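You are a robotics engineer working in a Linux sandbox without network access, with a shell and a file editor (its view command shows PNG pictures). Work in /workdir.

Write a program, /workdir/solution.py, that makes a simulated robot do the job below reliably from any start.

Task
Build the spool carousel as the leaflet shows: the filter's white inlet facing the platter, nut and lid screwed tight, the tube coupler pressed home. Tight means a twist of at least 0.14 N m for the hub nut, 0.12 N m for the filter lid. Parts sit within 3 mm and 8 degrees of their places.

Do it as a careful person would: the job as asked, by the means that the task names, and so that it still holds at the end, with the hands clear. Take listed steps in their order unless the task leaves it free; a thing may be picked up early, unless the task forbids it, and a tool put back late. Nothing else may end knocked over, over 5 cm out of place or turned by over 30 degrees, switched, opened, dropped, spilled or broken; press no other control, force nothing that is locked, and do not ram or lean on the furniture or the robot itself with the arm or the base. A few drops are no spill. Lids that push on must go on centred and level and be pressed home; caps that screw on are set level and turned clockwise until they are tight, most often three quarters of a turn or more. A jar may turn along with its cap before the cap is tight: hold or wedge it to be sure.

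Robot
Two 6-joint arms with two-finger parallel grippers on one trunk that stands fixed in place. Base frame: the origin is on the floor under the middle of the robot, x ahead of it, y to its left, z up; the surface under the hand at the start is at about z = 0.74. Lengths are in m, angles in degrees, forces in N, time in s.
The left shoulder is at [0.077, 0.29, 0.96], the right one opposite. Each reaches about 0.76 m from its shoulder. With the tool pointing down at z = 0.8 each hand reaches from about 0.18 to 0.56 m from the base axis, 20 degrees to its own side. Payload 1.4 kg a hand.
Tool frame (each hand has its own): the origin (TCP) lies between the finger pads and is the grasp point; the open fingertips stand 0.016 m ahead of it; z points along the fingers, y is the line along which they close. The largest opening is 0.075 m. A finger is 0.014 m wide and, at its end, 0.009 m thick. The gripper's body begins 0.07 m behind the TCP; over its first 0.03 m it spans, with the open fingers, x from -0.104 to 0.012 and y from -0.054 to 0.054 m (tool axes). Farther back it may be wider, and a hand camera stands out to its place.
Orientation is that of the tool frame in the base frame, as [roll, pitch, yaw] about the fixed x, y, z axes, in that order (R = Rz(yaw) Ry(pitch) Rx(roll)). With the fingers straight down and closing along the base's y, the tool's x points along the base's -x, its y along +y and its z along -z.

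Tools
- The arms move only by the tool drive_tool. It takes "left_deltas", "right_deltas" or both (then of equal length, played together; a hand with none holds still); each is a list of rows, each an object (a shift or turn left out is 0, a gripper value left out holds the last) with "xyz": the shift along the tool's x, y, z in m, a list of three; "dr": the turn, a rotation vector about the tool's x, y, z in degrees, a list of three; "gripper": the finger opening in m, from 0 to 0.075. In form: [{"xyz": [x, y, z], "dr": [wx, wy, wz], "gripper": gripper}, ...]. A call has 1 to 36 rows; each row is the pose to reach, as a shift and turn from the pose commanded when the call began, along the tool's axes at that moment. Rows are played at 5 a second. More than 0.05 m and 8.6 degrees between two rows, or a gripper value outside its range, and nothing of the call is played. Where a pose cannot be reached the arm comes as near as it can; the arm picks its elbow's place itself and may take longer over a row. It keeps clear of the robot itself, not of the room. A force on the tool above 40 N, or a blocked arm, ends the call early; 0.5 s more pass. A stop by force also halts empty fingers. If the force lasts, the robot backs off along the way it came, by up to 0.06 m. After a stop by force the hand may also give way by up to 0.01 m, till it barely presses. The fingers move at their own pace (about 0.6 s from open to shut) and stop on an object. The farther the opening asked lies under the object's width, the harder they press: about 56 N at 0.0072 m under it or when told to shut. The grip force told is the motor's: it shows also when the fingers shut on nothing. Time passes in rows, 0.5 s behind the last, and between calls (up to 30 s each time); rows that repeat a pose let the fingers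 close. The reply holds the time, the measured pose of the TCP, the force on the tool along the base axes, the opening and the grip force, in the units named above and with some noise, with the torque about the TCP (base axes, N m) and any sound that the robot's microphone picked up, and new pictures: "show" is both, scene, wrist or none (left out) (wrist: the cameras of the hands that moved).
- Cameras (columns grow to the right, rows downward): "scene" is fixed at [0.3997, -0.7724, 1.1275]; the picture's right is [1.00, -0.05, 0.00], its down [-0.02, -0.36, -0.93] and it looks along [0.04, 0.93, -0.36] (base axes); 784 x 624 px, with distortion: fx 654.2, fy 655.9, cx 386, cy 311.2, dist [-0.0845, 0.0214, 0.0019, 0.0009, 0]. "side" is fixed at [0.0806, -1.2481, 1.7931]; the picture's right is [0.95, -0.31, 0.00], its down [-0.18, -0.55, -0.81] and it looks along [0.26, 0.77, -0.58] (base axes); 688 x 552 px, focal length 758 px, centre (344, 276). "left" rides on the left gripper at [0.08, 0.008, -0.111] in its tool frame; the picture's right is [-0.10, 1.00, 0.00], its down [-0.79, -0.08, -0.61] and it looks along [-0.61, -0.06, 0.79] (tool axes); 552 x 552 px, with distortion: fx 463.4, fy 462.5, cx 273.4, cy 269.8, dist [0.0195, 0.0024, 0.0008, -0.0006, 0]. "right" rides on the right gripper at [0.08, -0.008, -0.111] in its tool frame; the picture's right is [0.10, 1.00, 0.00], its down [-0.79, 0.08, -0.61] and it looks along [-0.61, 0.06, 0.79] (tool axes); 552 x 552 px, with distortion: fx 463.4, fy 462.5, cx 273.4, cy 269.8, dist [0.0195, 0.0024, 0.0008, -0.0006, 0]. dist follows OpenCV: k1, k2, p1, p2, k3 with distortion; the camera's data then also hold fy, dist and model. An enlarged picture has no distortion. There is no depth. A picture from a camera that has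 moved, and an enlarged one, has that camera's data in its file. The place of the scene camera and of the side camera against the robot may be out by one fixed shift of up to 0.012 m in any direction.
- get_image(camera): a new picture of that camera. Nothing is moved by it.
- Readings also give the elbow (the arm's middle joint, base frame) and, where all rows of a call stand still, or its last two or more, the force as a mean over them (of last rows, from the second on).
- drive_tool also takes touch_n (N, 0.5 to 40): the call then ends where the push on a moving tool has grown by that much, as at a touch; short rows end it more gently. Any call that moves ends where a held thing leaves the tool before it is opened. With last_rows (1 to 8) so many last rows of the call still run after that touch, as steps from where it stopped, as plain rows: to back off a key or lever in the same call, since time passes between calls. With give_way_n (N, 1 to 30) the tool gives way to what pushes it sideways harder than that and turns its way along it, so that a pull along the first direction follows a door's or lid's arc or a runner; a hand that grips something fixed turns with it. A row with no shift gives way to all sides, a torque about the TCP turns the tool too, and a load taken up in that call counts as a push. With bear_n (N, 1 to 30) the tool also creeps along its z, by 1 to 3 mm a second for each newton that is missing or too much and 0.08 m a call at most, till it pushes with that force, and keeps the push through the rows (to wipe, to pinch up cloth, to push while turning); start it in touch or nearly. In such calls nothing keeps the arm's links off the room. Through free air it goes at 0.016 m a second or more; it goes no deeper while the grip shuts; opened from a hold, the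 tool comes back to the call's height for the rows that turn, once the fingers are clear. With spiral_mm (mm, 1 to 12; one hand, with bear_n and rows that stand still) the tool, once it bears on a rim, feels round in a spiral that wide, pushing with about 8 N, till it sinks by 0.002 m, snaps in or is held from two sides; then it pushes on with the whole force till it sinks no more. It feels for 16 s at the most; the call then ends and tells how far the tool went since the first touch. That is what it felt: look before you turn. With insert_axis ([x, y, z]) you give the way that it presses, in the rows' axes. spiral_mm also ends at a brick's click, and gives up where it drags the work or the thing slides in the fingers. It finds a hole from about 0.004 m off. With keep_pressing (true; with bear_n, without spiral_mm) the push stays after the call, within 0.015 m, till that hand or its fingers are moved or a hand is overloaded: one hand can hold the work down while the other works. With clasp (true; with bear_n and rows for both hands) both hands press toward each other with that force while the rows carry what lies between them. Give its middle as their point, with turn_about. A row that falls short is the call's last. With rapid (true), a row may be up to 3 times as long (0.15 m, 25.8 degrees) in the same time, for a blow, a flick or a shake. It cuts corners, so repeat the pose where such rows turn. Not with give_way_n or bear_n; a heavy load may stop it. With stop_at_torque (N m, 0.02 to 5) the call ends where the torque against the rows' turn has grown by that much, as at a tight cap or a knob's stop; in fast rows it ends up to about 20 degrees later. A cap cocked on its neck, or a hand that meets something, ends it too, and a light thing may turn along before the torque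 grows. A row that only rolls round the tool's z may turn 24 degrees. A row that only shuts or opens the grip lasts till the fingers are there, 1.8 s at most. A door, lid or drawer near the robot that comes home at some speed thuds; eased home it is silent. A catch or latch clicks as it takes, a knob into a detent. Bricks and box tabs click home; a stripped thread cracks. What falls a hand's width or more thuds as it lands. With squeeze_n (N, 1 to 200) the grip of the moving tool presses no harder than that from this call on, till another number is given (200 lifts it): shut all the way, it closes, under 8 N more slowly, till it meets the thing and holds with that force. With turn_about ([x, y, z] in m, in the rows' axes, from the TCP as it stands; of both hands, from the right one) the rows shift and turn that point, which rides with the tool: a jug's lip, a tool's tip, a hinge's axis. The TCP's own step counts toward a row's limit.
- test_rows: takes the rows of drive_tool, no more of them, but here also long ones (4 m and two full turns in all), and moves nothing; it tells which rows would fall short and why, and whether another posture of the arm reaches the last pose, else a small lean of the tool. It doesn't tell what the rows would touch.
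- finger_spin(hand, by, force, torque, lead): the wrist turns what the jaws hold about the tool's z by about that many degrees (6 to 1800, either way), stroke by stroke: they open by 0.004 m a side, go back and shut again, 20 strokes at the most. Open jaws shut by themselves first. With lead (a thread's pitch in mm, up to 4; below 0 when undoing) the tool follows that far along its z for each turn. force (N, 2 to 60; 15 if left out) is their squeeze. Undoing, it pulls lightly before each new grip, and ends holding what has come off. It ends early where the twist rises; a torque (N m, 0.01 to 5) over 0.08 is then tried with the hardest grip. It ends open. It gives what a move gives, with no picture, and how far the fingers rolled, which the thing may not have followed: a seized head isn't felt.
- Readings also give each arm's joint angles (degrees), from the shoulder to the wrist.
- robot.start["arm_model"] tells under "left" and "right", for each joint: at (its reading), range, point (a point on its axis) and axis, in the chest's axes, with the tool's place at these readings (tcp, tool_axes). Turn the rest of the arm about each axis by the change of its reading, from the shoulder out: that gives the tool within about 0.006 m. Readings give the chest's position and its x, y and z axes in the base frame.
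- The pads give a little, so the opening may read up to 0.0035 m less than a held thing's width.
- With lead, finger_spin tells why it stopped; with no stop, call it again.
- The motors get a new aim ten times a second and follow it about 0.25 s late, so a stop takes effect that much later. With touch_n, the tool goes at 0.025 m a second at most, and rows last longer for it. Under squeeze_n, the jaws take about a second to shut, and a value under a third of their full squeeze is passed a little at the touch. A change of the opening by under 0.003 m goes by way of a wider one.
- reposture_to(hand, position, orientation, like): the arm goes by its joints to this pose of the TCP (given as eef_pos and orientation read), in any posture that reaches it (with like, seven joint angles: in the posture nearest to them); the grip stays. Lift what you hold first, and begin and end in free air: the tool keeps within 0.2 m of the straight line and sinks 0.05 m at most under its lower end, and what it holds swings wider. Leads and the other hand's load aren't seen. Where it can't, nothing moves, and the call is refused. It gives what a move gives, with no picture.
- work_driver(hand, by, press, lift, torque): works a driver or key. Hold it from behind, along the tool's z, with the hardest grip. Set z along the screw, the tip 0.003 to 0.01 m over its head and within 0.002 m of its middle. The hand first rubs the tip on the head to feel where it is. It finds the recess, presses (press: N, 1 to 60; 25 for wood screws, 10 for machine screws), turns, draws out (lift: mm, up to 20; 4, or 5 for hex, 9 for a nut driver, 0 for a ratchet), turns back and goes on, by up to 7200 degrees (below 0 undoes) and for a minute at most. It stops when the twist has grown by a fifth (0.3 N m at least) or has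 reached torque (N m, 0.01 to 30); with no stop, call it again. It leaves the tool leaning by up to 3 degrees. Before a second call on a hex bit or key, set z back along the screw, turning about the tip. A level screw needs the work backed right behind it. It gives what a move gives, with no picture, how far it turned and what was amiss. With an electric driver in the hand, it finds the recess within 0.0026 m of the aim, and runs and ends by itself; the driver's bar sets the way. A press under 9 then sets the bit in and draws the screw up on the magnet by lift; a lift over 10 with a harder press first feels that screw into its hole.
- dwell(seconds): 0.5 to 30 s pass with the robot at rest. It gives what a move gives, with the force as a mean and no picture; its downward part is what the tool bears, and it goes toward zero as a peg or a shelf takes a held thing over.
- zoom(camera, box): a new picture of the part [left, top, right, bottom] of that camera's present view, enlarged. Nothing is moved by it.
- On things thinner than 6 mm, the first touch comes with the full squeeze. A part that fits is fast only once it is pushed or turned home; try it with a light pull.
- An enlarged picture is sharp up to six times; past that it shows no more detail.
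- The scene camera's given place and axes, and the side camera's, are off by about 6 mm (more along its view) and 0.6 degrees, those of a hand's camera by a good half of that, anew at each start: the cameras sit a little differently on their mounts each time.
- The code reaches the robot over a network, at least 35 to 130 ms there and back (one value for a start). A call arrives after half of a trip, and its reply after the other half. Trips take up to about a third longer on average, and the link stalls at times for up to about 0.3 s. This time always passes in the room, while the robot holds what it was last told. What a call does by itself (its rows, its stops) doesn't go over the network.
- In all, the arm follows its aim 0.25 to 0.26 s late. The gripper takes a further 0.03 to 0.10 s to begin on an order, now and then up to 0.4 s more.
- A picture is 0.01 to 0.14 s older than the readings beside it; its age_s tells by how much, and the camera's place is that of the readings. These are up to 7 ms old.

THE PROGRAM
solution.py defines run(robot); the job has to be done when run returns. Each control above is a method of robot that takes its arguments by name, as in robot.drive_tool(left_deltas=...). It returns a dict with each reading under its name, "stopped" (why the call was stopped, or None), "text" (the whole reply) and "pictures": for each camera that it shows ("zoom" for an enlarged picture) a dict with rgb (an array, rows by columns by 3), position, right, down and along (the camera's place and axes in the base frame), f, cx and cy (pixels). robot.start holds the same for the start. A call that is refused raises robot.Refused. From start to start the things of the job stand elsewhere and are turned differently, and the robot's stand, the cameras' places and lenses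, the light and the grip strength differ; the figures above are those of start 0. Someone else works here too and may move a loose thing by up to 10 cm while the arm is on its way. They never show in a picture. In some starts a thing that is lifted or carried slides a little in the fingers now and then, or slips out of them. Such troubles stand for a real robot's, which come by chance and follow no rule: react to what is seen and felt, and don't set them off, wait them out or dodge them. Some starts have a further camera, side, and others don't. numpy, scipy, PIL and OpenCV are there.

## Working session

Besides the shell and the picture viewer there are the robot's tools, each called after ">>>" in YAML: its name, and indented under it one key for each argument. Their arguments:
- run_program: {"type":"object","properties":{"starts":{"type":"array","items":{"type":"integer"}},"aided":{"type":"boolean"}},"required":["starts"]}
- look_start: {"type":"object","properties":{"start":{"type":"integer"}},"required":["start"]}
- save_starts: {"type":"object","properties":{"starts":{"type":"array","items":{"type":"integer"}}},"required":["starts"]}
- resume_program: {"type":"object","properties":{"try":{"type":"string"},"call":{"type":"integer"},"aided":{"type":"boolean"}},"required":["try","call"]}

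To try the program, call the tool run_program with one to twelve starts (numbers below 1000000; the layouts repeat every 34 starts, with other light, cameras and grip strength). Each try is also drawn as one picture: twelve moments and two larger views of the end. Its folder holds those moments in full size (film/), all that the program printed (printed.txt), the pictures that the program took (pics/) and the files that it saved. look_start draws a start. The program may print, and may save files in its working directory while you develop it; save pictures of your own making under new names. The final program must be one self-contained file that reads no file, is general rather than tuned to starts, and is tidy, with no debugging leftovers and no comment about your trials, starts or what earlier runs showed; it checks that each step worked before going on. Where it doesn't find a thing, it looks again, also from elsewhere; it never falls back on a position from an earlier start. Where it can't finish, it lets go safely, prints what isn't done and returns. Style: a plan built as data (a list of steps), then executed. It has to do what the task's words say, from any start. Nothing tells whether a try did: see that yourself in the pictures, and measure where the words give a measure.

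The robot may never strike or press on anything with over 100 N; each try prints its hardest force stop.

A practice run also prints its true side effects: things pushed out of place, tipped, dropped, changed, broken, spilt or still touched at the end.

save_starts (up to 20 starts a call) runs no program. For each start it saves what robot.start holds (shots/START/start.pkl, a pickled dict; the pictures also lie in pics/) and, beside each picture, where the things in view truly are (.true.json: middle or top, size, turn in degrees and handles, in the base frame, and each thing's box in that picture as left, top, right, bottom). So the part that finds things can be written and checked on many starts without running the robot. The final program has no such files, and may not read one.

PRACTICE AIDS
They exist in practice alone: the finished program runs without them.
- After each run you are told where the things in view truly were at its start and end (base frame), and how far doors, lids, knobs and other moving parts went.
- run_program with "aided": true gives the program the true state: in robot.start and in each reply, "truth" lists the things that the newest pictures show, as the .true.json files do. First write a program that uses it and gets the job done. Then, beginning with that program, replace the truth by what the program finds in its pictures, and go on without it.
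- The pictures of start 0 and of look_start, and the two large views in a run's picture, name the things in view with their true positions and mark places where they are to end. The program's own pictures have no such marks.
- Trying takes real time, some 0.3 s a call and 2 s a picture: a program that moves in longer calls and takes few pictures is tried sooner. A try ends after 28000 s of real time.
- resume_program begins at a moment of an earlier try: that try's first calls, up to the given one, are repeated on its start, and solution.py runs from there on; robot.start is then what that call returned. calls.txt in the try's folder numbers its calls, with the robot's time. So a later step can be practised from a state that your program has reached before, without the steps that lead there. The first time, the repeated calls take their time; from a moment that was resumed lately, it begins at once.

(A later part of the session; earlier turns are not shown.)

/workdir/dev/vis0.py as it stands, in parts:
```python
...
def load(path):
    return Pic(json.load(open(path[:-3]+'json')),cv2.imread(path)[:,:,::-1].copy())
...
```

View /workdir/tmp/m.png

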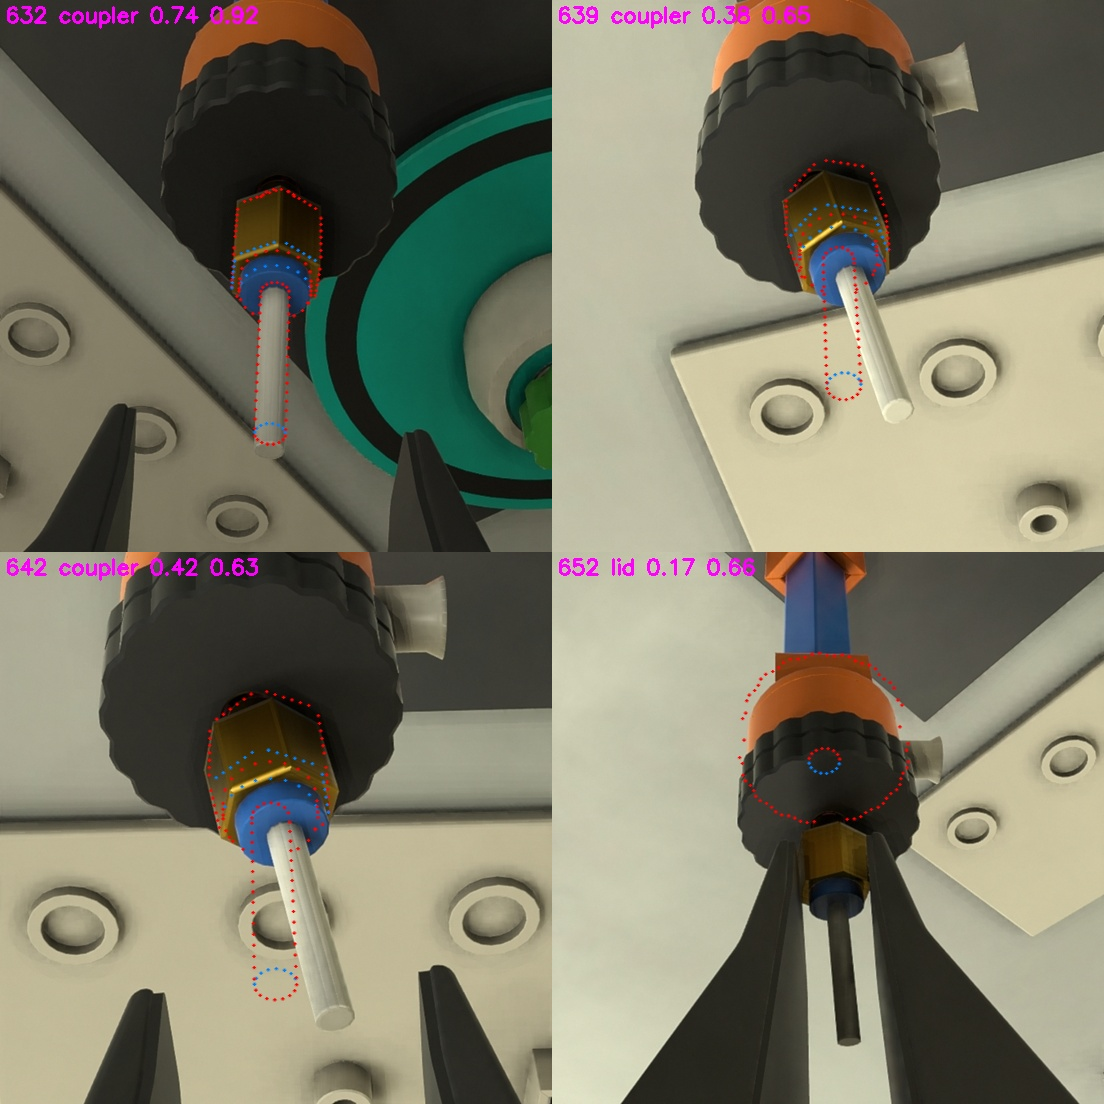

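```bash
cd /workdir; for d in runs/04[02]_* runs/039_*; do echo "== $d"; awk '/STEP coupler/{f=1} f' $d/log.txt | grep -E 'put |before|sunk|press|eased|TROUBLE|MISS|measure coupler' | grep -v -E 'measure coupler.*\| [-]?0.[01] [-]?0.[01] ' | head -12 | cut -c1-120; done | sed -e 's/  */ /g' | head -260
```

```text
== runs/040_start103
[610] measure coupler 0.94 0.93 131 (0.2 0.1 0.0 | 0.1 -0.2 0.3)
[616] put 0.83 at 364 -54 907 yaw 59 pitch -10
[622] before [ 0.11 0.55 11.34] q3 71
[623] sunk to 3: [ 1.15 -1.32 4.88] [ 2.8 -1.7 3.2] head pan, tilt: [-2.3, 61.0]
[624] press 3 [-0.48 0.95 4.3 ] [-2.6 1.6 2.4] head pan, tilt: [-2.3, 61.0]
[625] press 7 [0.95 2.59 2.8 ] [ 2.8 -2.3 5.4] head pan, tilt: [-2.3, 61.0]
[626] press 11 [-0.78 5.45 -1.63] [ 1.2 -0.8 6.5] head pan, tilt: [-2.3, 61.0] heard: snap
[627] press 15 [ 0.34 4.58 -3.95] [ 0.1 0.7 13.5] head pan, tilt: [-2.3, 61.0]
[628] eased [-1. -0.95 0.59]
== runs/040_start104
[664] put 0.42 at 387 162 904 yaw -18 pitch 5
[669] before [ 1.65 -0.09 11.29] q3 95
[670] sunk to 3: [ 0.92 -0.46 4.98] [-0.2 -0.1 3.3] 
[671] press 3 [0.01 0.28 5.3 ] [ 2.9 -2.2 2.4] 
[672] press 7 [-0.47 0.63 4.72] [-0.6 0.8 3.6] 
[673] press 11 [-2.22 1.06 2.57] [ 1.2 -1.3 7.1] 
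[674] press 15 [-1.63 1.12 -1.52] [-2.9 0.6 10.9] heard: snap
[675] press 19 [-2.46 1.63 -2.24] [ 1.9 -0.6 17.9] 
[676] eased [-1.82 0.55 0.45]
[679] measure coupler 0.92 0.82 126 (-0.5 0.1 0.9 | 0.1 -0.2 -2.5)
== runs/040_start105
[602] measure coupler 0.89 0.91 127 (-0.1 -0.2 -0.1 | -0.0 0.2 -1.0)
[605] measure coupler 0.94 0.96 126 (0.2 0.7 -0.2 | -0.2 0.1 -0.5)
[608] put 0.60 at 362 12 906 yaw -48 pitch 5
[613] before [ 1.33 -0.45 12.24] q3 70
[614] sunk to 3: [ 0.27 -0.22 5.71] [ 1. -1. 3.4] 
[615] press 3 [-0.67 0.84 5.01] [-3.9 4. 2.1] 
[616] press 7 [-0.01 0.19 4.23] [-2.1 0.7 4.8] 
[617] press 11 [-1.79 1.76 -0.7 ] [ 1.4 -2.1 8.6] heard: snap
[618] press 15 [ 0.12 -0.07 -2.45] [-3.9 3.4 13.9] 
[619] eased [-0.38 0.54 0.34]
[622] measure coupler 0.84 0.66 126 (-0.1 0.4 0.5 | -0.2 0.2 1.1)
== runs/040_start106
[603] put 0.50 at 366 59 906 yaw -39 pitch 10
[608] before [ 0.27 0.41 11.76] q3 87
[609] sunk to 3: [ 0.73 -0.58 6.27] [-0.7 0.4 2.6] 
[610] press 3 [ 0.25 -0.14 5.75] [-4.2 1.8 1.3] 
[611] press 7 [-0.65 0.64 3.7 ] [-1.3 1.1 6.2] 
[612] press 11 [-1.32 1.22 0.69] [ 1.5 -1.4 6.7] heard: snap
[613] press 15 [ 0.14 -0.32 -1.24] [-2.3 3.2 13.3] 
[614] eased [ 0.07 -0.09 0.98]
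[617] measure coupler 0.92 0.66 126 (-0.1 0.1 0.4 | 0.2 0.0 1.1)
== runs/040_start107
[571] measure coupler 0.95 0.97 128 (0.2 0.1 0.2 | 0.1 -0.2 -0.7)
[574] measure coupler 0.98 0.96 126 (0.8 -0.4 -0.0 | -0.2 -0.2 0.3)
[577] put 0.59 at 351 196 904 yaw -20 pitch -5
[584] before [-0.19 -0.75 9.92] q3 96
[585] sunk to 3: [-0.66 -0.09 5.51] [-0.5 0.2 3. ] 
[586] press 3 [ 0.66 -0.59 5.24] [ 1.1 -0.2 1.7] 
[587] press 7 [ 3.14 -1.6 4.2 ] [ 0.8 -0.1 4.2] 
[588] press 11 [ 2.25 -0.94 -1.15] [-0.7 -0.4 10.7] heard: snap
[589] press 15 [ 2.59 -1.28 -1.95] [ 2. -1.4 13.9] 
[590] eased [-0.66 -0.03 0.21]
[593] measure coupler 0.95 0.73 127 (-0.5 0.0 2.7 | -0.0 -0.2 -1.4)
== runs/040_start108
[604] put 0.27 at 316 15 906 yaw -46 pitch 5
[609] before [-0.13 -0.52 10.4 ] q3 83
[610] sunk to 3: [ 0.17 -0.91 4.73] [ 1.4 -1.6 3.2] 
[611] press 3 [ 0.5 -0.51 4.83] [ 1. -1.9 2.9] 
[612] press 7 [-0.26 0.29 2.23] [ 2.5 -2.2 7.4] 
[613] press 11 [ 0.09 0.03 -1.16] [-1.3 3. 8.8] heard: snap
[614] press 15 [ 0.56 -0.27 -1.57] [ 2.6 -2.1 14.5] 
[615] eased [-0.87 1.04 -0.19]
== runs/040_start109
[615] put 0.49 at 315 -58 906 yaw -41 pitch -15
[620] before [ 0.49 0.03 11.12] q3 94
[621] sunk to 3: [-0.31 1.38 5.14] [ 1.2 -0.2 2.5] 
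[622] press 3 [-0.84 -0.23 4.42] [2.1 2.4 3.2] 
[623] press 7 [ 2.39 -0.52 3.01] [-3.8 -2.9 4. ] 
[624] press 11 [-0.89 -3.32 -1.92] [0.5 1.1 9. ] heard: snap
[625] press 15 [ 1.51 -1.26 -3.1 ] [-0.4 0.9 14.8] 
[626] eased [-1.77 1.4 -0.52]
[629] measure coupler 0.94 0.69 133 (-0.4 0.3 1.8 | 0.4 0.1 -0.5)
== runs/040_start110
[636] measure coupler 0.92 0.97 127 (-0.1 0.1 -0.1 | 0.2 -0.1 -0.2)
[639] measure coupler 0.89 0.97 124 (1.2 -2.3 0.1 | -0.2 0.0 -0.2)
[645] put 1.30 at 339 75 905 yaw 52 pitch 10
[650] before [ 0.11 0.83 11.78] q3 58
[651] sunk to 3: [0.68 0.5 7.34] [-2.8 -4.2 0.1] 
[652] press 3 [ 0.28 -0.35 6.25] [-7.1 -8.2 0.1] 
[653] press 7 [0.56 0.05 4.81] [1.5 1.4 5. ] 
[654] press 11 [-0.15 -1.53 0.13] [-3.7 -4.9 7.6] heard: snap
[655] press 15 [ 1.09 0.57 -0.8 ] [ 4.3 4. 14.5] 
[656] eased [-0.46 -0.25 1.18]
[659] measure coupler 0.95 0.73 127 (-0.2 -0.9 1.8 | 0.4 -0.2 -1.6)
== runs/042_start119
[643] put 1.70 at 358 -122 905 yaw 57 pitch -20
[648] before [-0.59 0.3 11.87] q3 55
[649] sunk to 3: [-0. -1.38 6.15] [ 1. -0.7 2.2] 
[650] press 3 [-0.27 1.11 5.02] [-1.6 1.1 1.5] 
[651] press 7 [-0.17 0.62 0.59] [ 4.1 -4.5 8.4] 
[652] press 11 [-0.8 1.51 -3.57] [-2.3 1.1 10.5] heard: snap
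[653] press 15 [-1.1 2.17 -4.53] [ 1.3 -1.1 14.2] 
[654] eased [-2.78 -2.73 -1.1 ]
[657] measure coupler 0.98 0.90 131 (-0.8 0.2 2.3 | -0.4 0.3 -0.7)
== runs/042_start120
[617] put 1.00 at 395 -4 906 yaw 35 pitch 10
[623] before [ 0.5 0.25 11.6 ] q3 64
[624] sunk to 3: [2.32 2.47 6.78] [-4.9 -4.9 -0.2] 
[625] press 3 [0.55 1.12 6.59] [-3.1 -3.1 -0.5] 
[626] press 7 [-0.08 0.41 4.88] [1.9 2.5 5.6] 
[627] press 11 [-0.82 -0.23 0.34] [3.1 2.1 7.1] heard: snap
[628] press 15 [ 0.63 0.86 -1.41] [ 0.4 1.1 14.1] 
[629] eased [-0. 0.62 0.81]
[632] measure coupler 0.88 0.80 123 (-1.7 -1.2 2.6 | 0.4 -0.8 0.2)
== runs/042_start121
[639] measure coupler 0.70 0.94 134 (0.4 0.5 -0.3 | 0.0 -0.2 57.7)
[639] measure coupler 0.30 0.79 114 (-6.4 -3.4 5.9 | -24.3 87.5 22.8)
[639] measure coupler 0.23 0.84 130 (2.2 2.7 -1.9 | 11.3 -10.2 -13.7)
[643] measure coupler 0.77 0.98 132 (0.4 -0.4 -0.2 | -0.3 0.0 57.4)
[643] measure coupler 0.40 0.76 113 (-4.0 4.5 6.2 | 60.9 66.4 -2.9)
[655] put 0.74 at 415 184 789 yaw -40 pitch 40
[666] measure coupler 0.88 0.98 125 (-0.7 0.3 0.0 | 0.1 -0.2 0.3)
[669] put 0.68 at 387 98 904 yaw -4 pitch -0
[674] before [ 1.06 -1.07 10.53] q3 79
[675] sunk to 3: [0.22 0. 5.8 ] [ 0.3 -1. 2.5] 
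[676] press 3 [ 0.5 -0.06 5.35] [-4.3 1.8 2.4] 
[677] press 7 [ 1.51 -0.05 3.81] [-0.4 -0.4 5.7] 
== runs/042_start122
[698] measure coupler 0.89 0.96 123 (-0.1 0.1 0.0 | -0.0 -0.2 2.9)
[706] put 1.83 at 429 9 905 yaw 35 pitch 15
[711] before [ 0.09 -0.38 10.32] q3 59
[712] sunk to 3: [0.3 0.96 6.31] [-4.1 -3.9 0.7] 
[713] press 3 [-0.48 -0.6 4.77] [-3.6 -3.9 2.1] 
[714] press 7 [-1.04 -0.74 3.81] [1.5 1.7 4.8] 
[715] press 11 [-2.13 -1.62 1.53] [0.7 0.2 7.5] 
[716] press 15 [-0.83 -0.59 -3.01] [-1.4 -0.9 13.8] heard: snap
[717] press 19 [-0.88 -0.42 -5.11] [ 2.3 2.5 17.9] 
[718] eased [ 0.83 0.77 -1.88]
[721] measure coupler 0.88 0.85 123 (-1.3 -0.6 2.6 | 0.6 -1.1 -0.0)
== runs/042_start123
[693] measure coupler 0.97 0.98 129 (0.0 0.2 -0.0 | 0.1 -0.2 -1.5)
[696] measure coupler 0.95 0.98 128 (0.9 -2.3 -0.0 | 0.1 -0.2 -0.4)
[701] put 0.31 at 330 -78 905 yaw 44 pitch 0
[706] before [-0.71 1.12 10.6 ] q3 90
[707] sunk to 3: [-0.26 0.19 5. ] [0.4 0.2 3.1] 
[708] press 3 [-0.35 -0.13 4.7 ] [2.1 2. 2.9] 
[709] press 7 [-1.05 -1.41 2.56] [3.5 3.4 6.1] 
[710] press 11 [0.95 0.31 1.16] [-0.8 -0.7 8.2] 
[711] press 15 [-1.02 -1.3 -2.6 ] [-1. -0.6 12.6] heard: snap
[712] press 19 [-2.7 -2.71 -4.04] [ 2.4 2.3 18.7] 
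[713] eased [-1.25 -1.41 -1.46]
[716] measure coupler 0.91 0.76 127 (-0.4 -0.1 1.9 | 0.6 -0.3 -2.2)
== runs/042_start124
[704] measure coupler 0.97 0.97 131 (0.2 0.0 0.0 | -0.2 -0.2 -1.2)
[713] put 1.41 at 417 5 905 yaw -215 pitch -15
[722] before [-1.4 0.49 8.2 ] q3 64
[723] sunk to 3: [ 0.23 -0.66 5.37] [-1.2 -3. 1.5] 
[724] press 3 [-0.95 0.02 4.54] [-3.4 -4. 3. ] 
[725] press 7 [-0.04 1.92 2.5 ] [-0.5 -1.5 5.8] 
[726] press 11 [-3.2 0.2 -1.35] [3.4 4.7 9.2] heard: snap
[727] press 15 [-1.43 2.24 -2.84] [-1.6 -2.6 14.9] 
[728] eased [ 1.31 -0.16 -0.09]
[731] measure coupler 0.96 0.89 131 (0.2 0.2 3.0 | 0.2 -0.2 -0.8)
== runs/042_start125
[721] put 1.11 at 393 42 907 yaw 41 pitch 15
[729] before [1.33 0.55 9.36] q3 63
[730] sunk to 3: [1.74 1.41 4.78] [1.6 1.2 3.3] 
[731] press 3 [-1.62 -1.46 3.83] [-0.9 -0.8 2.4] 
[732] press 7 [-2.35 -1.9 1.55] [-3.6 -4. 5.5] 
[733] press 11 [-3.52 -3.36 -1.65] [0.9 2.2 8.4] heard: snap
[734] press 15 [-2.56 -2.39 -3.54] [ 0.4 1.4 12.8] 
[735] eased [ 0.69 0.22 -0.32]
[738] measure coupler 0.89 0.82 126 (-0.9 0.3 0.8 | 0.5 -0.5 -0.7)
== runs/042_start151
[613] measure coupler 0.95 0.97 126 (1.3 -1.9 -0.0 | -0.1 -0.2 -1.4)
[617] put 1.04 at 405 1 906 yaw 47 pitch 10
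[622] before [-0.96 -0.13 10.85] q3 60
[623] sunk to 3: [ 0.87 -0.58 4.83] [1.7 2.3 4.1] 
[624] press 3 [-1.92 -1.76 4.73] [-4.9 -4.3 2. ] 
[625] press 7 [-4.12 -2.11 3.24] [-3.8 -3.8 6.1] 
[626] press 11 [-4.07 -2.58 2.52] [-2.8 -0.9 10.6] 
[627] press 15 [-5.4 -3.84 1.37] [-0.5 0.2 16.5] 
[628] press 19 [-6.42 -4.96 -4.96] [-1.3 -0.8 18. ] 
[629] eased [ 1.5 1.81 -0.66]
[632] measure coupler 0.74 0.92 131 (0.8 1.0 5.7 | -3.7 3.8 -1.7)
[632] TROUBLE the coupler does not sit right
== runs/039_start101
[583] measure coupler 0.94 0.98 125 (-0.0 0.1 -0.0 | 0.2 -0.1 0.0)
[590] put 0.99 at 387 39 906 yaw 48 pitch 10
[595] before [ 0.13 -0.2 10.37] q3 58
[596] sunk to 3: [1.01 0.62 5.33] [1.2 0.4 2.6] 
[597] press 3 [-0.67 -0.95 4. ] [-3. -4.3 2.4] 
[598] press 7 [-1.43 -2.48 1.97] [5. 4.1 6.6] 
[599] press 11 [-1.61 -3.58 -2.96] [-1.8 -2.2 10.3] heard: snap
[600] press 15 [-1.27 -2.61 -3.64] [ 2.6 2.9 15. ] 
[601] eased [ 0.81 0.72 -0.41]
[604] measure coupler 0.94 0.78 127 (-0.5 -0.1 1.2 | 0.8 -0.8 -0.1)
== runs/039_start102
[604] measure coupler 0.30 0.78 113 (-6.4 -4.1 5.9 | -9.1 91.5 36.1)
[606] measure coupler 0.88 0.98 131 (0.4 0.6 -0.3 | 0.2 0.0 -0.8)
[612] put 0.72 at 393 -162 789 yaw 20 pitch 40
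[630] put 0.35 at 343 -54 905 yaw 46 pitch 0
[635] before [-0.62 -0.22 10.49] q3 81
[636] sunk to 3: [-0.98 -1.92 4.69] [3.2 3.5 5.6] 
[637] press 3 [-1.58 -0.86 4.62] [-0.4 0.5 2.2] 
[638] press 7 [0.84 0.98 3.77] [0.6 1.6 6.4] 
[639] press 11 [-2.43 -2.24 -0.29] [1.4 2.9 7.9] heard: snap
[640] press 15 [-0.59 -0.2 -1.92] [-2.5 -3.2 13.5] 
[641] eased [-0.91 -0.69 0.07]
[644] measure coupler 0.94 0.85 125 (-0.4 -0.3 2.7 | 0.7 -0.4 0.2)
== runs/039_start34
[613] measure coupler 0.81 0.96 134 (0.9 0.6 -0.5 | 0.2 -0.3 -32.4)
[613] measure coupler 0.80 0.96 134 (0.7 0.5 -0.4 | 0.1 -0.2 -32.5)
[613] measure coupler 0.29 0.79 115 (-5.3 -3.4 5.9 | -68.0 61.3 -31.7)
[615] measure coupler 0.88 0.97 132 (-0.2 0.3 -0.1 | 0.0 0.3 -2.1)
[625] put 0.70 at 374 -103 787 yaw 30 pitch 40
[633] measure coupler 0.93 0.95 128 (-0.1 0.1 -0.0 | 0.2 -0.2 1.5)
[639] put 0.49 at 331 2 906 yaw 58 pitch 5
[644] before [-0.85 -0.04 10.83] q3 76
[645] sunk to 3: [0.53 0.45 5. ] [-1.5 -1.1 2.9] 
[646] press 3 [-0.25 -0.22 4.11] [-0.7 -1.7 2.9] 
[647] press 7 [-1.24 -1.07 1.49] [2.2 2.1 7.7] 
[648] press 11 [-0.36 -0.25 -2.53] [-2.5 -2.9 9.5] heard: snap
== runs/039_start35
[672] put 0.80 at 361 -57 907 yaw -159 pitch -15
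[677] before [-0.74 -0.67 10.7 ] q3 73
[678] sunk to 3: [ 1.29 -0.22 5.33] [-0.6 0.3 2.8] 
[679] press 3 [-0.79 1.16 4.76] [ 1.6 -2.6 2.6] 
[680] press 7 [-1.88 1.57 1.49] [-0.2 0.2 6.6] 
[681] press 11 [-2.98 2.4 -2.6 ] [ 2.6 -3.5 9.6] heard: snap
[682] press 15 [-1.59 1.74 -5.34] [-0.2 -0.9 15.9] 
[683] eased [ 2.47 1.76 -1.24]
[686] measure coupler 0.91 0.85 130 (0.3 -0.3 2.0 | 0.0 -0.5 -1.5)
== runs/039_start62
[598] measure coupler 0.78 0.94 129 (-0.0 0.2 0.2 | 0.1 0.2 0.8)
[598] measure coupler 0.78 0.94 129 (-0.0 0.2 0.1 | 0.1 0.2 0.8)
[601] measure coupler 0.88 0.96 127 (0.8 -1.5 -0.0 | 0.2 -0.0 -0.2)
[604] put 0.31 at 369 -93 905 yaw 30 pitch -0
[609] before [ 0.25 0.56 10.97] q3 80
[610] sunk to 3: [-1.09 -0.28 5.54] [2.9 1.6 4.3] 
[611] press 3 [-0.67 -0.32 6.13] [2.4 1.5 3.5] 
[612] press 7 [-1.08 -1.43 3.14] [ 1.2 -0.7 5.4] 
[613] press 11 [-1.07 -1.19 0.01] [3. 2.3 9.1] heard: snap
[614] press 15 [-0.02 -0.49 -1.32] [-2.5 -1.8 14.4] 
[615] eased [-0.46 -0.51 1.36]
[618] measure coupler 0.94 0.76 125 (-0.6 -0.2 2.7 | 0.7 -0.8 0.5)
== runs/039_start67
[607] put 0.94 at 386 38 906 yaw 49 pitch 10
[612] before [ 0.04 -0.54 10.08] q3 59
[613] sunk to 3: [0.86 1.02 5.8 ] [3.6 4.6 1.9] 
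[614] press 3 [-1.33 -1.69 4.17] [-3.7 -3.2 1.6] 
[615] press 7 [-2.11 -2.92 1.84] [3. 3. 6.3] 
[616] press 11 [-1.7 -3.33 -3.1 ] [ 1.2 -0.2 9.4] heard: snap
[617] press 15 [-1.94 -3.6 -4.21] [ 3.6 2.6 14.2] 
[618] eased [-0.58 -1.19 -0.37]
[621] measure coupler 0.91 0.78 123 (-0.6 -0.3 1.8 | 0.9 -1.2 -1.5)
== runs/039_start69
[629] put 0.82 at 360 -56 907 yaw -159 pitch -15
[638] before [-1.99 0.08 10.28] q3 74
[639] sunk to 3: [ 1.19 -2.19 6.7 ] [ 0.6 -2.2 4.2] 
[640] press 3 [-0.93 0.57 6.11] [-3.4 5.3 2.7] 
[641] press 7 [-1.23 -0.64 4.92] [-2.7 5. 7. ] 
[642] press 11 [-2.67 1.37 4.31] [ 0.9 -3. 10.9] 
[643] press 15 [-3.21 1.75 2.41] [-2.3 4. 15. ] 
[644] press 19 [-3.13 1.34 -4.29] [ 0.7 -0.5 17.4] heard: snap
[645] press 23 [-4.17 3.15 -6.99] [ 1.4 -3.6 20.2] 
[646] eased [2.4 1.62 0.45]
[649] measure coupler 0.94 0.89 129 (0.2 -0.1 3.0 | 0.2 -1.0 -0.3)
```

```bash
cd /workdir; cat src/e_arm.py
```

```text
# ---------------------------------------------------------------------------------------------
# The hand and the arm
# ---------------------------------------------------------------------------------------------

WIDE_OPEN = 0.075
FINGERTIPS = np.array([[0.006, 0, 0.016], [-0.006, 0, 0.016]])
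SHELF = Shape([block('dark', (-100, 161), (-445, 445), (810, 863))])


class Hand:
    """The gripper at some opening: the outline of its fingers, and what it hides from its camera."""

    OUTLINES = ([(6.04, 2.62, 16), (6.12, 7.34, -11.05), (6.33, 20.92, -44)],
                [(5.5, 0, 16), (-4.86, 0, 16), (-17.55, 0.05, 2.18), (-47.5, 2.08, -31)])
    PIECES = ([(x, y, z) for xs, ys, z in (((-5.5, 6.5), (-0.5, 3.6), 17), ((-31, 6.7), (-0.5, 8.2), -11))
               for x in xs for y in ys],
              [(x, y, z) for xs, ys, z in (((-31, 6.7), (-0.5, 8.2), -10), ((-100, 7), (2, 31), -62))
               for x in xs for y in ys])
    BODY = block('dark', (-110, 13), (-80, 80), (-120, -56))
    middle = np.zeros(3)

    def __init__(self, opening):
        self.half = opening / 2 / MM
        fingers = [Convex('dark', finger) for piece in self.PIECES for finger in self.pair(piece)]
        self.blocks = Shape([self.BODY] + fingers).blocks

    def pair(self, points):
        return [(np.array(points) + [0, self.half, 0]) * [1, side, 1] for side in (-1, 1)]

    def edges(self, eye):
        lines = [(a * MM, b * MM) for o in self.OUTLINES for line in self.pair(o) for a, b in zip(line, line[1:])]
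        points = np.vstack([a + np.outer(np.linspace(0.15, 0.85, 12), b - a) for a, b in lines])
        return points, np.repeat([unit(b - a) for a, b in lines], 12, 0), np.ones(len(points))


class Friction:
    """Learns how far each joint trails its command: a bias and a dead band, both growing with the load."""

    SCATTER = np.diag([(0.5 * MM) ** 2] * 3 + [(0.17 * DEG) ** 2] * 3)
    DRIFT = np.diag(np.r_[[0.003, 0.01, 0.01, 0.005, 0.003, 0.003], np.zeros(18)] * DEG) ** 2

    def __init__(self):
        self.values = DEG * np.ravel([[0, 0, -0.1, 0.03, 0, 0], [0] * 6,
                                      [0.26, 0.3, 0.3, 0.36, 0.38, 0.33], [0, 0.05, 0.06, 0.1, 0.1, 0]])
        self.doubt = np.diag(DEG * np.ravel([[0.03, 0.15, 0.2, 0.1, 0.03, 0.03], [0, 0.02, 0.02, 0.15, 0.15, 0],
                                             [0.07] * 6, [0, 0.015, 0.02, 0.05, 0.05, 0]])) ** 2

    @staticmethod
    def terms(way, load):
        return np.hstack([np.diag(term) for term in (np.ones(6), load, way, way * abs(load))])

    def lead(self, way, load):
        """What must be added to the commands of joints that go `way` (1 or -1) or are to stand (0)."""
        return self.terms(way, load) @ self.values

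    def learn(self, way, load, trail, jacobian):
        moved, terms, spread = way != 0, self.terms(way, load), np.linalg.pinv(jacobian)
        noise = (spread @ self.SCATTER @ spread.T + np.eye(6) * (0.07 * DEG) ** 2)[np.ix_(moved, moved)]
        terms, miss = terms[moved], (trail - terms @ self.values)[moved]
        doubt = self.doubt + self.DRIFT
        surprise = miss @ np.linalg.solve(terms @ doubt @ terms.T + noise, miss)
        gain = doubt @ terms.T @ np.linalg.inv(terms @ doubt @ terms.T + noise * max(surprise / 12, 1))
        self.values, self.doubt = self.values + gain @ miss, doubt - gain @ terms @ doubt


class Arm:
    """One arm. The poses it takes and gives are true ones; its calibration relates them to the motors'."""

    STIFFNESS = np.array([80.0, 80.0, 80.0, 10.0, 10.0, 10.0])
    NEGLIGIBLE = np.array([0.05, 0.03, 0.03, 0.06, 0.12, 0.3]) * DEG
    # Rows: joint offsets, flex per N m of weight, play, the shoulder's step and the hand's step.
    UNITS = np.array([[DEG] * 6] * 3 + [[MM] * 3 + [DEG] * 3] * 2)
    USUAL = UNITS * [[0] * 6, [0, 0.04, 0.06, 0.45, 0.35, 0], [0.13, 0, 0, 0.02, 0.05, 0.05], [0] * 6, [0] * 6]
    SPREAD = UNITS * [[2.5] * 6, [0.001, 0.04, 0.06, 0.15, 0.15, 0.001], [0.05, 0.02, 0.03, 0.02, 0.03, 0.03],
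                      [10, 10, 5, 1, 1, 0.001], [1, 1, 1.5, 0.15, 0.15, 0.1]]

    def __init__(self, robot, name, side):
        self.robot, self.name, self.chain = robot, name, Chain(side)
        self.mount, self.white, self.blur = np.eye(4), np.ones(3), 0.0
        self.friction, self.slack = Friction(), np.zeros(6)
        self.q = None
        self.take(robot.start)
        self.adjust(self.USUAL)
        self.aim = self.chain.forward(self.q)
        self.lens = View(robot.start['pictures'][name])
        self.told_camera = inv(self.aim) @ self.lens.told

    # Readings and calibration

    def take(self, reply):
        self.reply = reply
        turn = Rotation.from_euler('xyz', self.reading('orientation'), degrees=True).as_matrix()
        q = self.chain.inverse(pose(turn, self.reading('eef_pos')))
        if np.isnan(q).any():
            q = self.reading('joint angles')[[0, 1, 3, 4, 5, 6]] * DEG
        if self.q is not None:
            self.slack = np.clip(self.slack + (q - self.q) / (0.15 * DEG), -1, 1)
        self.q = q
        self.width = float(self.reading('grip_width'))

    def reading(self, name):
        return np.array(self.reply[f'{self.name}_{name}'], float)

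    def adjust(self, errors):
        self.errors = errors  #DEV
        self.offsets, self.flex, self.play = errors[:3]
        self.true = Chain(self.chain.side, *errors[3:])
        self.goal = self.pose

    def deviation(self, q, slack):
        return self.offsets + self.flex * self.chain.gravity(q) - self.play * slack

    @property
    def pose(self):
        return self.true.forward(self.q + self.deviation(self.q, self.slack))

    @property
    def camera(self):
        """The camera's pose in the tool's frame."""
        return self.mount @ self.told_camera

    def motors(self, T):
        """The motor angles that put the tool at a true pose, with the play in the middle."""
        q = self.true.inverse(T)
        if np.isnan(q).any():
            raise Trouble(f'the {self.name} arm cannot reach that far')
        return q - self.deviation(q - self.offsets, 0)

    def room(self, T):
        q = self.true.inverse(T)
        return np.minimum(Chain.room(q), Chain.room(q - self.offsets))

    # Pictures

    def view(self, picture, q, slack, opening):
        tool = self.true.forward(q + self.deviation(q, slack))
        view = View(picture, blockers=[(Hand(opening), tool), (SHELF, np.eye(4))], white=self.white, blur=self.blur)
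        view.place = tool @ self.mount @ inv(self.chain.forward(q)) @ view.told
        view.tool, view.source = tool, (picture, q, slack, opening)
        return view

    def look(self):
        """A fresh picture from the hand's camera."""
        reply = self.reply
        if self.name not in reply.get('pictures', {}):
            reply = self.robot.get_image(camera=self.name)
        self.reply = dict(self.reply, pictures={})
        return self.view(reply['pictures'][self.name], self.q, self.slack, self.width)

    def zoom(self, point, radius):
        """An enlarged picture of what lies within `radius` of a point."""
        self.lens.place = self.pose @ self.camera
        size = self.lens.size
        half = int(np.clip(radius / self.lens.pixel_size(point), size.min() / 8, size.min() / 2 - 1))
        u, v = np.clip(self.lens.project(point), half, size - half).astype(int).tolist()
        reply = self.robot.zoom(camera=self.name, box=[u - half, v - half, u + half, v + half])
        return self.view(reply['pictures']['zoom'], self.q, self.slack, self.width)

    # Motion

    def drive(self, qs, grip=None, show=False, grip_row=0, **options):
        """Commands motor angles, one set a row. Long steps are divided, and rows are rounded as the robot rounds them."""
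        aims, last = [], self.aim
        for q in qs:
            step = difference(self.chain.forward(q), last)
            count = int(max(np.linalg.norm(step[:3]) / 0.048, np.linalg.norm(step[3:]) / (8.3 * DEG))) + 1
            aims += [nudged(last, step * (k + 1) / count) for k in range(count)]
            last = aims[-1]
        for first in range(0, len(aims), 36):
            batch = aims[first:first + 36]
            deltas = [inv(self.aim) @ aim for aim in batch]
            rows = [{'xyz': d[:3, 3].round(4).tolist(), 'dr': (rotvec(d) / DEG).round(2).tolist()} for d in deltas]
            if grip is not None:
                rows[-grip_row]['gripper'] = float(np.clip(grip, 0, WIDE_OPEN))
            if show and first + 36 >= len(aims):
                options['show'] = 'wrist'
            self.take(self.robot.drive_tool(**{self.name + '_deltas': rows}, **options))
            self.aim = self.aim @ pose(rot(np.multiply(rows[-1]['dr'], DEG)), rows[-1]['xyz'])
            why = self.reply['stopped'] or next((v for k, v in self.reply.items() if 'out of reach' in k), None)
            if why:
                self.anchor()
                raise Trouble(f'the {self.name} arm was stopped: {why}')

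    @property
    def command(self):
        return self.chain.inverse(self.aim)

    def anchor(self):
        """Sets the commanded pose outright, to where the arm is."""
        T = self.chain.forward(self.q)
        angles = Rotation.from_matrix(T[:3, :3]).as_euler('xyz', degrees=True)
        with suppress(self.robot.Refused):
            self.take(self.robot.reposture_to(hand=self.name, position=T[:3, 3].tolist(), orientation=angles.tolist()))
        self.aim, self.goal = T, self.pose

    def pushing(self, q, wrench):
        """What must be added to the motors' commands for the tool to exert a wrench."""
        return self.chain.jacobian(q, self.chain.forward(q)[:3, 3]).T @ wrench / self.STIFFNESS

    def follow(self, path, hold=0, grip=None, show=False, free=True, wrench=None, **options):
        """Moves through true poses, one a row. In free air it learns how far each joint trails."""
        way, travel, edge, rows = np.zeros(6), np.zeros(6), self.q - self.play * self.slack, []
        for T in path:
            q = self.motors(T)
            change = np.where(abs(q - edge) > self.NEGLIGIBLE, q - edge, 0)
            travel = np.where(change * travel < 0, 0, travel) + change
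            way, edge = np.sign(travel), edge + change
            rest = np.where(way == 0, self.q, edge + self.play * way)
            push = 0 if wrench is None else self.pushing(q, wrench)
            rows.append(rest + self.friction.lead(way, self.chain.gravity(q)) + push)
        self.goal = path[-1]
        self.drive(rows + rows[-1:] * hold, grip, show, **options)
        if free and hold:
            way, jacobian = way * (abs(travel) > 0.35 * DEG), self.chain.jacobian(q, self.aim[:3, 3])
            self.friction.learn(way, self.chain.gravity(q), rows[-1] - self.q, jacobian)

    def glide(self, T, step=0.03, **options):
        """Moves straight to a pose, at most `step` a row, easing in and out."""
        self.follow(straight(self.goal, T, step), **options)

    def error(self, T, point=(0, 0, 0)):
        """How far a point that rides with the tool is from where it would be with the tool at T."""
        return apply(self.pose, point) - apply(T, point)

    def descend(self, T, tolerance, point):
        """Comes down on a pose; if it misses, it draws back a little and comes down again."""
        self.glide(T, 0.01, hold=1, free=False)
        back, bias = 0.003 * UP - 0.005 * T[:3, 2], np.zeros(3)
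        for _ in range(4):
            if np.linalg.norm(self.error(T, point) * [1, 1, 0.5]) > tolerance:
                self.follow([shifted(T, back * t - bias) for t in (1, 1, 0.4, 0)], hold=1, free=False)
                bias = np.clip(bias + 0.5 * self.error(T, point), -2 * MM, 2 * MM)

    def grip(self, opening, **options):
        """Eases the joints, so that the tool stays where it is, and then moves the fingers."""
        self.follow([self.pose], hold=1, grip=opening, free=False, grip_row=1, **options)


def eased(length):
    """Fractions of a way that is `length` rows long at full speed."""
    count = int(np.ceil(length * 1.3 + 0.5 * (length > 0.6))) or 1
    t = np.arange(1, count + 1) / count
    return 0.4 * t + 0.6 * t * t * (3 - 2 * t)


def straight(start, end, step):
    change = difference(end, start)
    length = max(np.linalg.norm(change[:3]) / step, np.linalg.norm(change[3:]) / (8 * DEG))
    return [nudged(start, change * t) for t in eased(length)]
```

```bash
cd /workdir; cat dev/t6.py; grep -n -i -E 'offset|errors|calib' runs/042_start151/log.txt | head; grep -n 'class Chain' -A75 src/a_geometry.py; grep -n 'pushing\|wrench' src/*.py
```

```text
SIDE=True
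_run=run
def run(robot):
    r=_R[0]=Rec(robot);r.scene=robot.start['pictures']['scene'];t0=time.time()
    try: _run(r)
    except Exception: log('CRASH',traceback.format_exc());print('CRASH',traceback.format_exc()[-300:])
    log('END real %.0f'%(time.time()-t0))
3:[31] right calibration [0.3 0.2 0.3 0.1 0.3 0.2 0.6 0.7] [0.94 0.93 0.88 0.9  0.93 0.86 0.87 0.93]
5:[41] left calibration [0.7 1.  0.9 0.6 1.1 1.3 0.6 0.5] [0.92 0.86 0.89 0.89 0.92 0.89 0.88 0.92]
127:class Chain:
128-    """The six joints of one arm; `side` is 1 for the left arm and -1 for the right one.
129-
130-    `stand` and `hand` are the steps by which the shoulder and the hand sit off their nominal places.
131-    """
132-
133-    def __init__(self, side, stand=(0.0,) * 6, hand=(0.0,) * 6):
134-        self.side = side
135-        self.shoulder = np.array([0.06, 0.3 * side, 0.96])
136-        self.stand = nudged(pose(p=self.shoulder), stand) @ pose(p=-self.shoulder)
137-        self.hand = nudged(np.eye(4), hand)
138-        self.points = self.shoulder + np.array([
139-            [0, 0, -0.0409], [0.02, 0, 0], [0.02, 0, 0.264], [-0.04, 0, 0.509],
140-            [-0.0795, 0, 0.583], [-0.04, -0.0353 * side, 0.583]])
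141-        self.axes = np.array([[0, 0, -side], [0, 1, 0], [0, 1, 0], [0, 1, 0], [-side, 0, 0], [0, 1, 0]], float)
142-        self.tool = pose([[1, 0, 0], [0, 0, -side], [0, side, 0]], self.shoulder + [0.004, -0.1663 * side, 0.583])
143-
144-    def frames(self, q):
145-        """The tool's pose, and a point and the direction of each joint's axis."""
146-        T, points, axes = self.stand, [], []
147-        for point, axis, angle in zip(self.points, self.axes, q):
148-            points.append(apply(T, point))
149-            axes.append(T[:3, :3] @ axis)
150-            R = rot(axis * angle)
151-            T = T @ pose(R, point - R @ point)
152-        return T @ self.tool @ self.hand, np.array(points), np.array(axes)
153-
154-    def forward(self, q):
155-        return self.frames(q)[0]
156-
157-    def jacobian(self, q, point):
158-        _, points, axes = self.frames(q)
159-        return np.r_[np.cross(axes, point - points).T, axes.T]
160-
161-    def gravity(self, q):
162-        """Rough torque of the arm's own weight on each joint."""
163-        T, points, axes = self.frames(q)
164-        centres = np.array([points[0], (points[1] + points[2]) / 2, (points[2] + points[3]) / 2,
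165-                            points[4], points[5], apply(T, [-0.044, 0, -0.08])])
166-        weights = np.outer([0, 1.4, 1.0, 0.45, 0.35, 0.7], -9.81 * UP)
167-        return np.array([axes[j] @ np.cross(centres[j:] - points[j], weights[j:]).sum(0) for j in range(6)])
168-
169-    def inverse(self, T):
170-        """Joint angles for one tool pose or for an array of them; NaN where it is out of reach."""
171-        T = inv(self.stand) @ T @ inv(self.hand)
172-        R = T[..., :3, :3]
173-        wrist = T[..., :3, 3] - R @ [0.044, 0, 0.1663] - self.shoulder
174-        azimuth = np.arctan2(wrist[..., 1], wrist[..., 0])
175-        c, s = np.cos(azimuth)[..., None], np.sin(azimuth)[..., None]
176-        out, across, up = c * R[..., 0, :] + s * R[..., 1, :], c * R[..., 1, :] - s * R[..., 0, :], R[..., 2, :]
177-        q5 = np.arccos(np.clip(-self.side * across[..., 2], -1, 1))
178-        slope = np.arctan2(out[..., 2], up[..., 2])
179-        u = np.hypot(wrist[..., 0], wrist[..., 1]) - 0.02 - 0.074 * np.sin(slope)
180-        w = wrist[..., 2] - 0.074 * np.cos(slope)
181-        upper, fore, crank = 0.264, np.hypot(0.06, 0.245), np.arctan2(0.06, 0.245)
182-        cosine = (u * u + w * w - upper ** 2 - fore ** 2) / (2 * upper * fore)
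183-        bend = np.arccos(np.where(abs(cosine) <= 1, cosine, np.nan))
184-        q2 = np.arctan2(u, w) - np.arctan2(fore * np.sin(bend), upper + fore * np.cos(bend))
185-        x_out = np.cos(slope) * out[..., 0] - np.sin(slope) * up[..., 0]
186-        x_up = np.sin(slope) * out[..., 0] + np.cos(slope) * up[..., 0]
187-        q6 = np.arctan2(-self.side * np.sin(q5) * across[..., 0] - np.cos(q5) * x_up, x_out)
188-        return np.stack([-self.side * azimuth, q2, bend + crank, wrap(slope - q2 - bend - crank), q5, q6], -1)
189-
190-    @staticmethod
191-    def room(q):
192-        """How far the joints are from their limits and from a straight elbow."""
193-        margin = np.minimum(q - LIMITS[:, 0], LIMITS[:, 1] - q).min(-1)
194-        return np.nan_to_num(np.minimum(margin, q[..., 2] - 31 * DEG), nan=-1.0)
src/e_arm.py:198:    def pushing(self, q, wrench):
src/e_arm.py:199:        """What must be added to the motors' commands for the tool to exert a wrench."""
src/e_arm.py:200:        return self.chain.jacobian(q, self.chain.forward(q)[:3, 3]).T @ wrench / self.STIFFNESS
src/e_arm.py:202:    def follow(self, path, hold=0, grip=None, show=False, free=True, wrench=None, **options):
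src/e_arm.py:211:            push = 0 if wrench is None else self.pushing(q, wrench)
src/k_handling.py:47:        """Moves along a path, at the height at which the part is now, while pushing it down."""
src/k_handling.py:50:        self.arm.follow([raised(T, height) for T in path], hold=1, free=False, wrench=np.r_[push, torque])
```

```bash
cd /workdir; cat src/l_screwing.py; head -40 runs/042_start151/log.txt | cut -c1-220
```

```text
# ---------------------------------------------------------------------------------------------
# Screwing
# ---------------------------------------------------------------------------------------------

@dataclass(frozen=True)
class Thread:
    """length and pitch are in mm, as is mouth, the height above which a part has not gone on; twist is what counts
    as tight in N m, and play is how far, in degrees, the part that bears the thread can turn either way from its middle."""
    length: float
    pitch: float
    mouth: float
    twist: float
    play: float = 0.0

    @property
    def angle(self):
        return 360 * self.length / self.pitch


class Winder:
    """Turns a load on its thread, in strokes between which the fingers open and go back. Angles are in degrees."""

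    WRIST_FRICTION = 0.07
    GAP = 15 * MM

    def __init__(self, load, thread, T, room):
        self.load, self.thread, self.seat, self.angle = load, thread, T @ load.held, 0.0
        self.start = load.height(T) + 0.7 * MM + self.sunk
        angles = np.arange(-240, 241, 5)
        costs = effort(load.arm, np.array([self.tool(a) for a in angles]), room, load.width + self.GAP, thread.length * MM, 0)
        barred = angles[costs > min(costs[angles == 0][0] + 3, 12)]
        self.ends = min(barred[barred > 0], default=245) - 5, max(barred[barred < 0], default=-245) + 5
        log('  range', self.ends, load.arm.q / DEG)  #DEV

    @property
    def sunk(self):
        return min(max(self.load.part.wound, 0) / self.thread.angle, 1) * self.thread.length * MM

    def tool(self, angle, height=0.0):
        return raised(self.seat, height) @ spin(angle * DEG) @ inv(self.load.held)

    def turn(self, by, force):
        """Turns clockwise (back, if `by` is negative) as far as the stroke goes. Gives the torque against that."""
        end = np.clip(self.angle - by, *sorted(self.ends))
        self.load.push([self.tool(a) for a in np.linspace(self.angle, end, int(abs(by) / 8.1) + 2)[1:]], force)
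        self.load.feel()
        self.load.part.wound += self.angle - end
        self.angle = end
        log(f'  turn {self.load.part.wound:.0f} at {end:.0f}', self.load.arm.error(self.tool(end), self.load.held[:3, 3]) / MM, self.load.arm.reading('wrist_force'), self.load.arm.reading('torque'), sound(self.load.arm))  #DEV
        return self.load.arm.reading('torque')[2]

    def stroke(self, by, force):
        """Turns like `turn`, with a new grip first if the stroke is at its end."""
        begin, end = self.ends[::int(np.sign(by))]
        if abs(self.angle - end) < 3:
            self.regrip(begin)
        return self.turn(by, force)

    def regrip(self, towards):
        """Takes a new grip, a whole number of lobes further round."""
        load, height = self.load, self.start - self.sunk
        arm, lobe = load.arm, load.part.shape.period / DEG
        back = np.trunc((towards - self.angle) / lobe) * lobe
        if back == 0:
            raise Trouble(f'there is no room to turn the {load.part.kind}')
        arm.grip(load.width + self.GAP)
        arm.follow([self.tool(self.angle + back * t, height + 4 * MM * t) for t in eased(abs(back) / 8)], hold=1)
        self.angle += back
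        T = self.tool(self.angle, height)
        arm.descend(T, 2 * MM, PAD)
        log('  back', arm.error(T, PAD) / MM)  #DEV
        if abs(arm.error(T, PAD)[2]) < 4 * MM:
            arm.grip(0, squeeze_n=load.hold.squeeze)
        log('  shut', f'{arm.width / MM:.1f}')  #DEV
        if abs(arm.width - load.width) > 3 * MM:
            raise Trouble(f'the fingers did not get hold of the {load.part.kind} again')

    def tighten(self):
        """Turns till the twist is well over what counts as tight, or keeps coming out over it. Tells whether it came to that.

        The twist is the torque beyond what the long strokes take while the thread runs freely.
        """
        part, thread, idle, torques = self.load.part, self.thread, [self.WRIST_FRICTION] * 8, [0.0]
        while part.wound < thread.angle + 720:
            twists = (np.array(torques[-24:]) - np.median(idle)) / thread.twist
            if twists[-1] > 3 or twists[-2:].min() > 2 or (twists > 1.3).sum() >= 10:
                return True
            by, force = (3, 9) if twists[-1] > 0.65 else (40, 4) if part.wound < 0.85 * thread.angle else (8, 4)
            torques.append(self.stroke(by, force))
            if by == 40:
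                idle.append(torques[-1])
        return False

    def relax(self):
        """Eases off. Where there is play, turns back till no twist is left, and then to the middle of it."""
        for _ in range(8 if self.thread.play else 0):
            if self.turn(-3, 3) < 0.02:
                break
        self.turn(-self.thread.play, 0)

    def undo(self):
        part = self.load.part
        part.wound = min(part.wound, self.thread.angle)
        while part.wound > -60:
            self.stroke(-40, 0)
[13] left blur 0.8131403
[23] right blur 0.79157704
[31] right calibration [0.3 0.2 0.3 0.1 0.3 0.2 0.6 0.7] [0.94 0.93 0.88 0.9  0.93 0.86 0.87 0.93]
[31]   agree []
[41] left calibration [0.7 1.  0.9 0.6 1.1 1.3 0.6 0.5] [0.92 0.86 0.89 0.89 0.92 0.89 0.88 0.92]
[41]   agree ['(-14.8 -2.8 0.0 | 0.0 0.0 0.2)']
[41]   reconciled [408.    87.94 740.  ] -91.04198234739899 [np.float64(0.83), np.float64(0.83), np.float64(0.36), np.float64(0.36)]
[41] shelf [array([[172.46, 170.68, 168.52, 165.56, 161.84, 159.56, 161.55],
       [865.28, 866.46, 867.26, 867.56, 867.37, 866.91, 866.46]]), array([[158.37, 158.25, 158.05, 157.66, 157.15, 157.23, 158.59],
       [865.29, 867.48, 869.27, 870.6 , 871.47, 871.92, 872.03]])]
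[41] found leaflet 0.43 [757.33 -33.88 740.  ] 
[41] found platter 0.78 [529.37 408.   740.  ] 
[41] found cage 0.55 [357.81 401.69 740.  ] 
[41] found bearing 0.7 [587.06 189.32 756.  ] 
[41] found washer 0.57 [586.1  133.38 756.  ] 
[41] found tray 0.55 [558.12  74.2  740.  ] 
[41] found post 0.63 [583.    74.61 746.  ] 
[41] found housing 0.62 [ 345.87 -262.43  740.  ] 
[41] found nut 0.62 [297.64 -72.47 740.  ] 
[41] found felt 0.68 [ 564.67 -175.73  750.  ] lying
[41] found coupler 0.58 [ 435.05 -199.59  740.  ] 
[41] found adapter 0.63 [374.51 -83.11 740.  ] 
[41] found lid 0.78 [ 525.64 -250.63  740.  ] 
[41] found ball 0.92 [298.26  58.58 740.  ] 
[41] found ball 0.89 [547.8 251.  740. ] 
[41] found ball 0.86 [ 465.46 -132.08  740.  ] 
[41] found ball 0.86 [659.98  78.72 740.  ] 
[41] found ball 0.81 [586.71 -25.57 746.  ] 
[41] found ball 0.76 [305.04 261.71 740.  ] 
[41] STEP cage t 125.8
[41] cage left 0.78 at 359 402 764 yaw 16 pitch -5 
[43]   measure cage 0.87 0.99 971 (0.0 0.1 0.1 | 0.1 0.1 0.0)
[43]   grasp 0.78 at 358 402 765 yaw 16 pitch -5
[46]   measure cage 0.82 0.99 838 (0.0 -0.5 0.2 | 0.0 0.0 -0.0)
[46]   grasp 0.78 at 358 402 765 yaw 16 pitch -5
[47]   down [-0.33  0.63  0.79] q3 106
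[48]   shut 22.7 22.9 [-0.91  0.42  1.22]
[49]   put 0.78 at 409 122 855 yaw -31 pitch -5
[51]   held 0.80 743 (-0.3 0.1 0.7 | -0.3 -0.1 -0.0)
[51]   slid 0.81 743 (-0.4 0.1 0.8 | -0.3 0.0 0.0)
```

```bash
cd /workdir; cat dev/pre.py 2>/dev/null | head -80; ls dev | tr '\n' ' '; cat dev/build.py; python3 - <<'E'
import pickle
for n in ('rec','rec1','rec3','fits'):
    try:
        r=pickle.load(open(f'/workdir/runs/042_start151/{n}.pkl','rb'))
        print(n,type(r),len(r),[type(x) for x in r][:4], [len(x) if hasattr(x,'__len__') else x for x in r][:4])
    except Exception as e: print(n,'ERR',e)
E
```

```text
__pycache__ _e.py an1.py an10.py an11.py an12.py an13.py an14.py an15.py an16.py an17.py an18.py an19.py an2.py an20.py an21.py an22.py an23.py an24.py an25.py an26.py an27.py an28.py an29.py an3.py an30.py an31.py an32.py an33.py an34.py an35.py an36.py an37.py an38.py an39.py an4.py an40.py an41.py an42.py an43.py an44.py an45.py an46.py an47.py an48.py an49.py an5.py an50.py an51.py an52.py an53.py an54.py an55.py an56.py an57.py an58.py an59.py an6.py an60.py an61.py an62.py an63.py an64.py an65.py an66.py an67.py an68.py an69.py an7.py an70.py an71.py an72.py an73.py an74.py an75.py an8.py an9.py build.py bundle.py c_parts_dims.py cal1.py cal2.py cal3.py cal4.py cal5.pkl cal5.py cal6.py cal7.py cal_005.pkl close.py det1.py det2.py det3.py det4.py dims.py dims2.py dims3.py e40.py e41.py e42.py e43.py e44.py e45.py e46.py e47.py e48.py e49.py e50.py e51.py e52.py e53.py e54.py e55.py e56.py e57.py e58.py e59.py e60.py e61.py e62.py e63.py e64.py e65.py e66.py e67.py ed.py ends.py exp1.py exp2.py fake.py finger.pkl finger.py finger2.pkl finger2.py harness.py kin.py lib.py lint.py m.py mm.py ortho1.py pics.py prep.py probe.pkl pv.py rundet.sh sum.sh surveyopt.py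 sv1.py sv2.py sv3.py sv4.py t1.py t2.py t3.py t4.py t5.py t6.py t7.py tail.py vis0.py wrap.py """build.py [tail.py] : development build with a tail;  build.py final : the clean single file"""
import glob,sys,re
src=''.join(open(f).read() for f in sorted(glob.glob('/workdir/src/[a-y]_*.py')))
if sys.argv[1]=='final':
    out=''.join(l for l in src.splitlines(True) if '#DEV' not in l)
else:
    out=src+"\nimport sys,pickle,time\nsys.path.insert(0,'/workdir/dev')\nfrom harness import *\nnp.set_printoptions(precision=2,suppress=True,linewidth=190)\n"+open('/workdir/dev/tail.py').read()+open('/workdir/dev/'+sys.argv[1]).read()
open('/workdir/solution.py','w').write(out)
rec <class 'tuple'> 3 [<class 'str'>, <class 'dict'>, <class 'dict'>] [5, 0, 23]
rec1 <class 'tuple'> 3 [<class 'str'>, <class 'dict'>, <class 'dict'>] [4, 2, 4]
rec3 <class 'tuple'> 3 [<class 'str'>, <class 'dict'>, <class 'dict'>] [4, 2, 4]
fits <class 'dict'> 7 [<class 'str'>, <class 'str'>, <class 'str'>, <class 'str'>] [4, 1, 5, 4]
```

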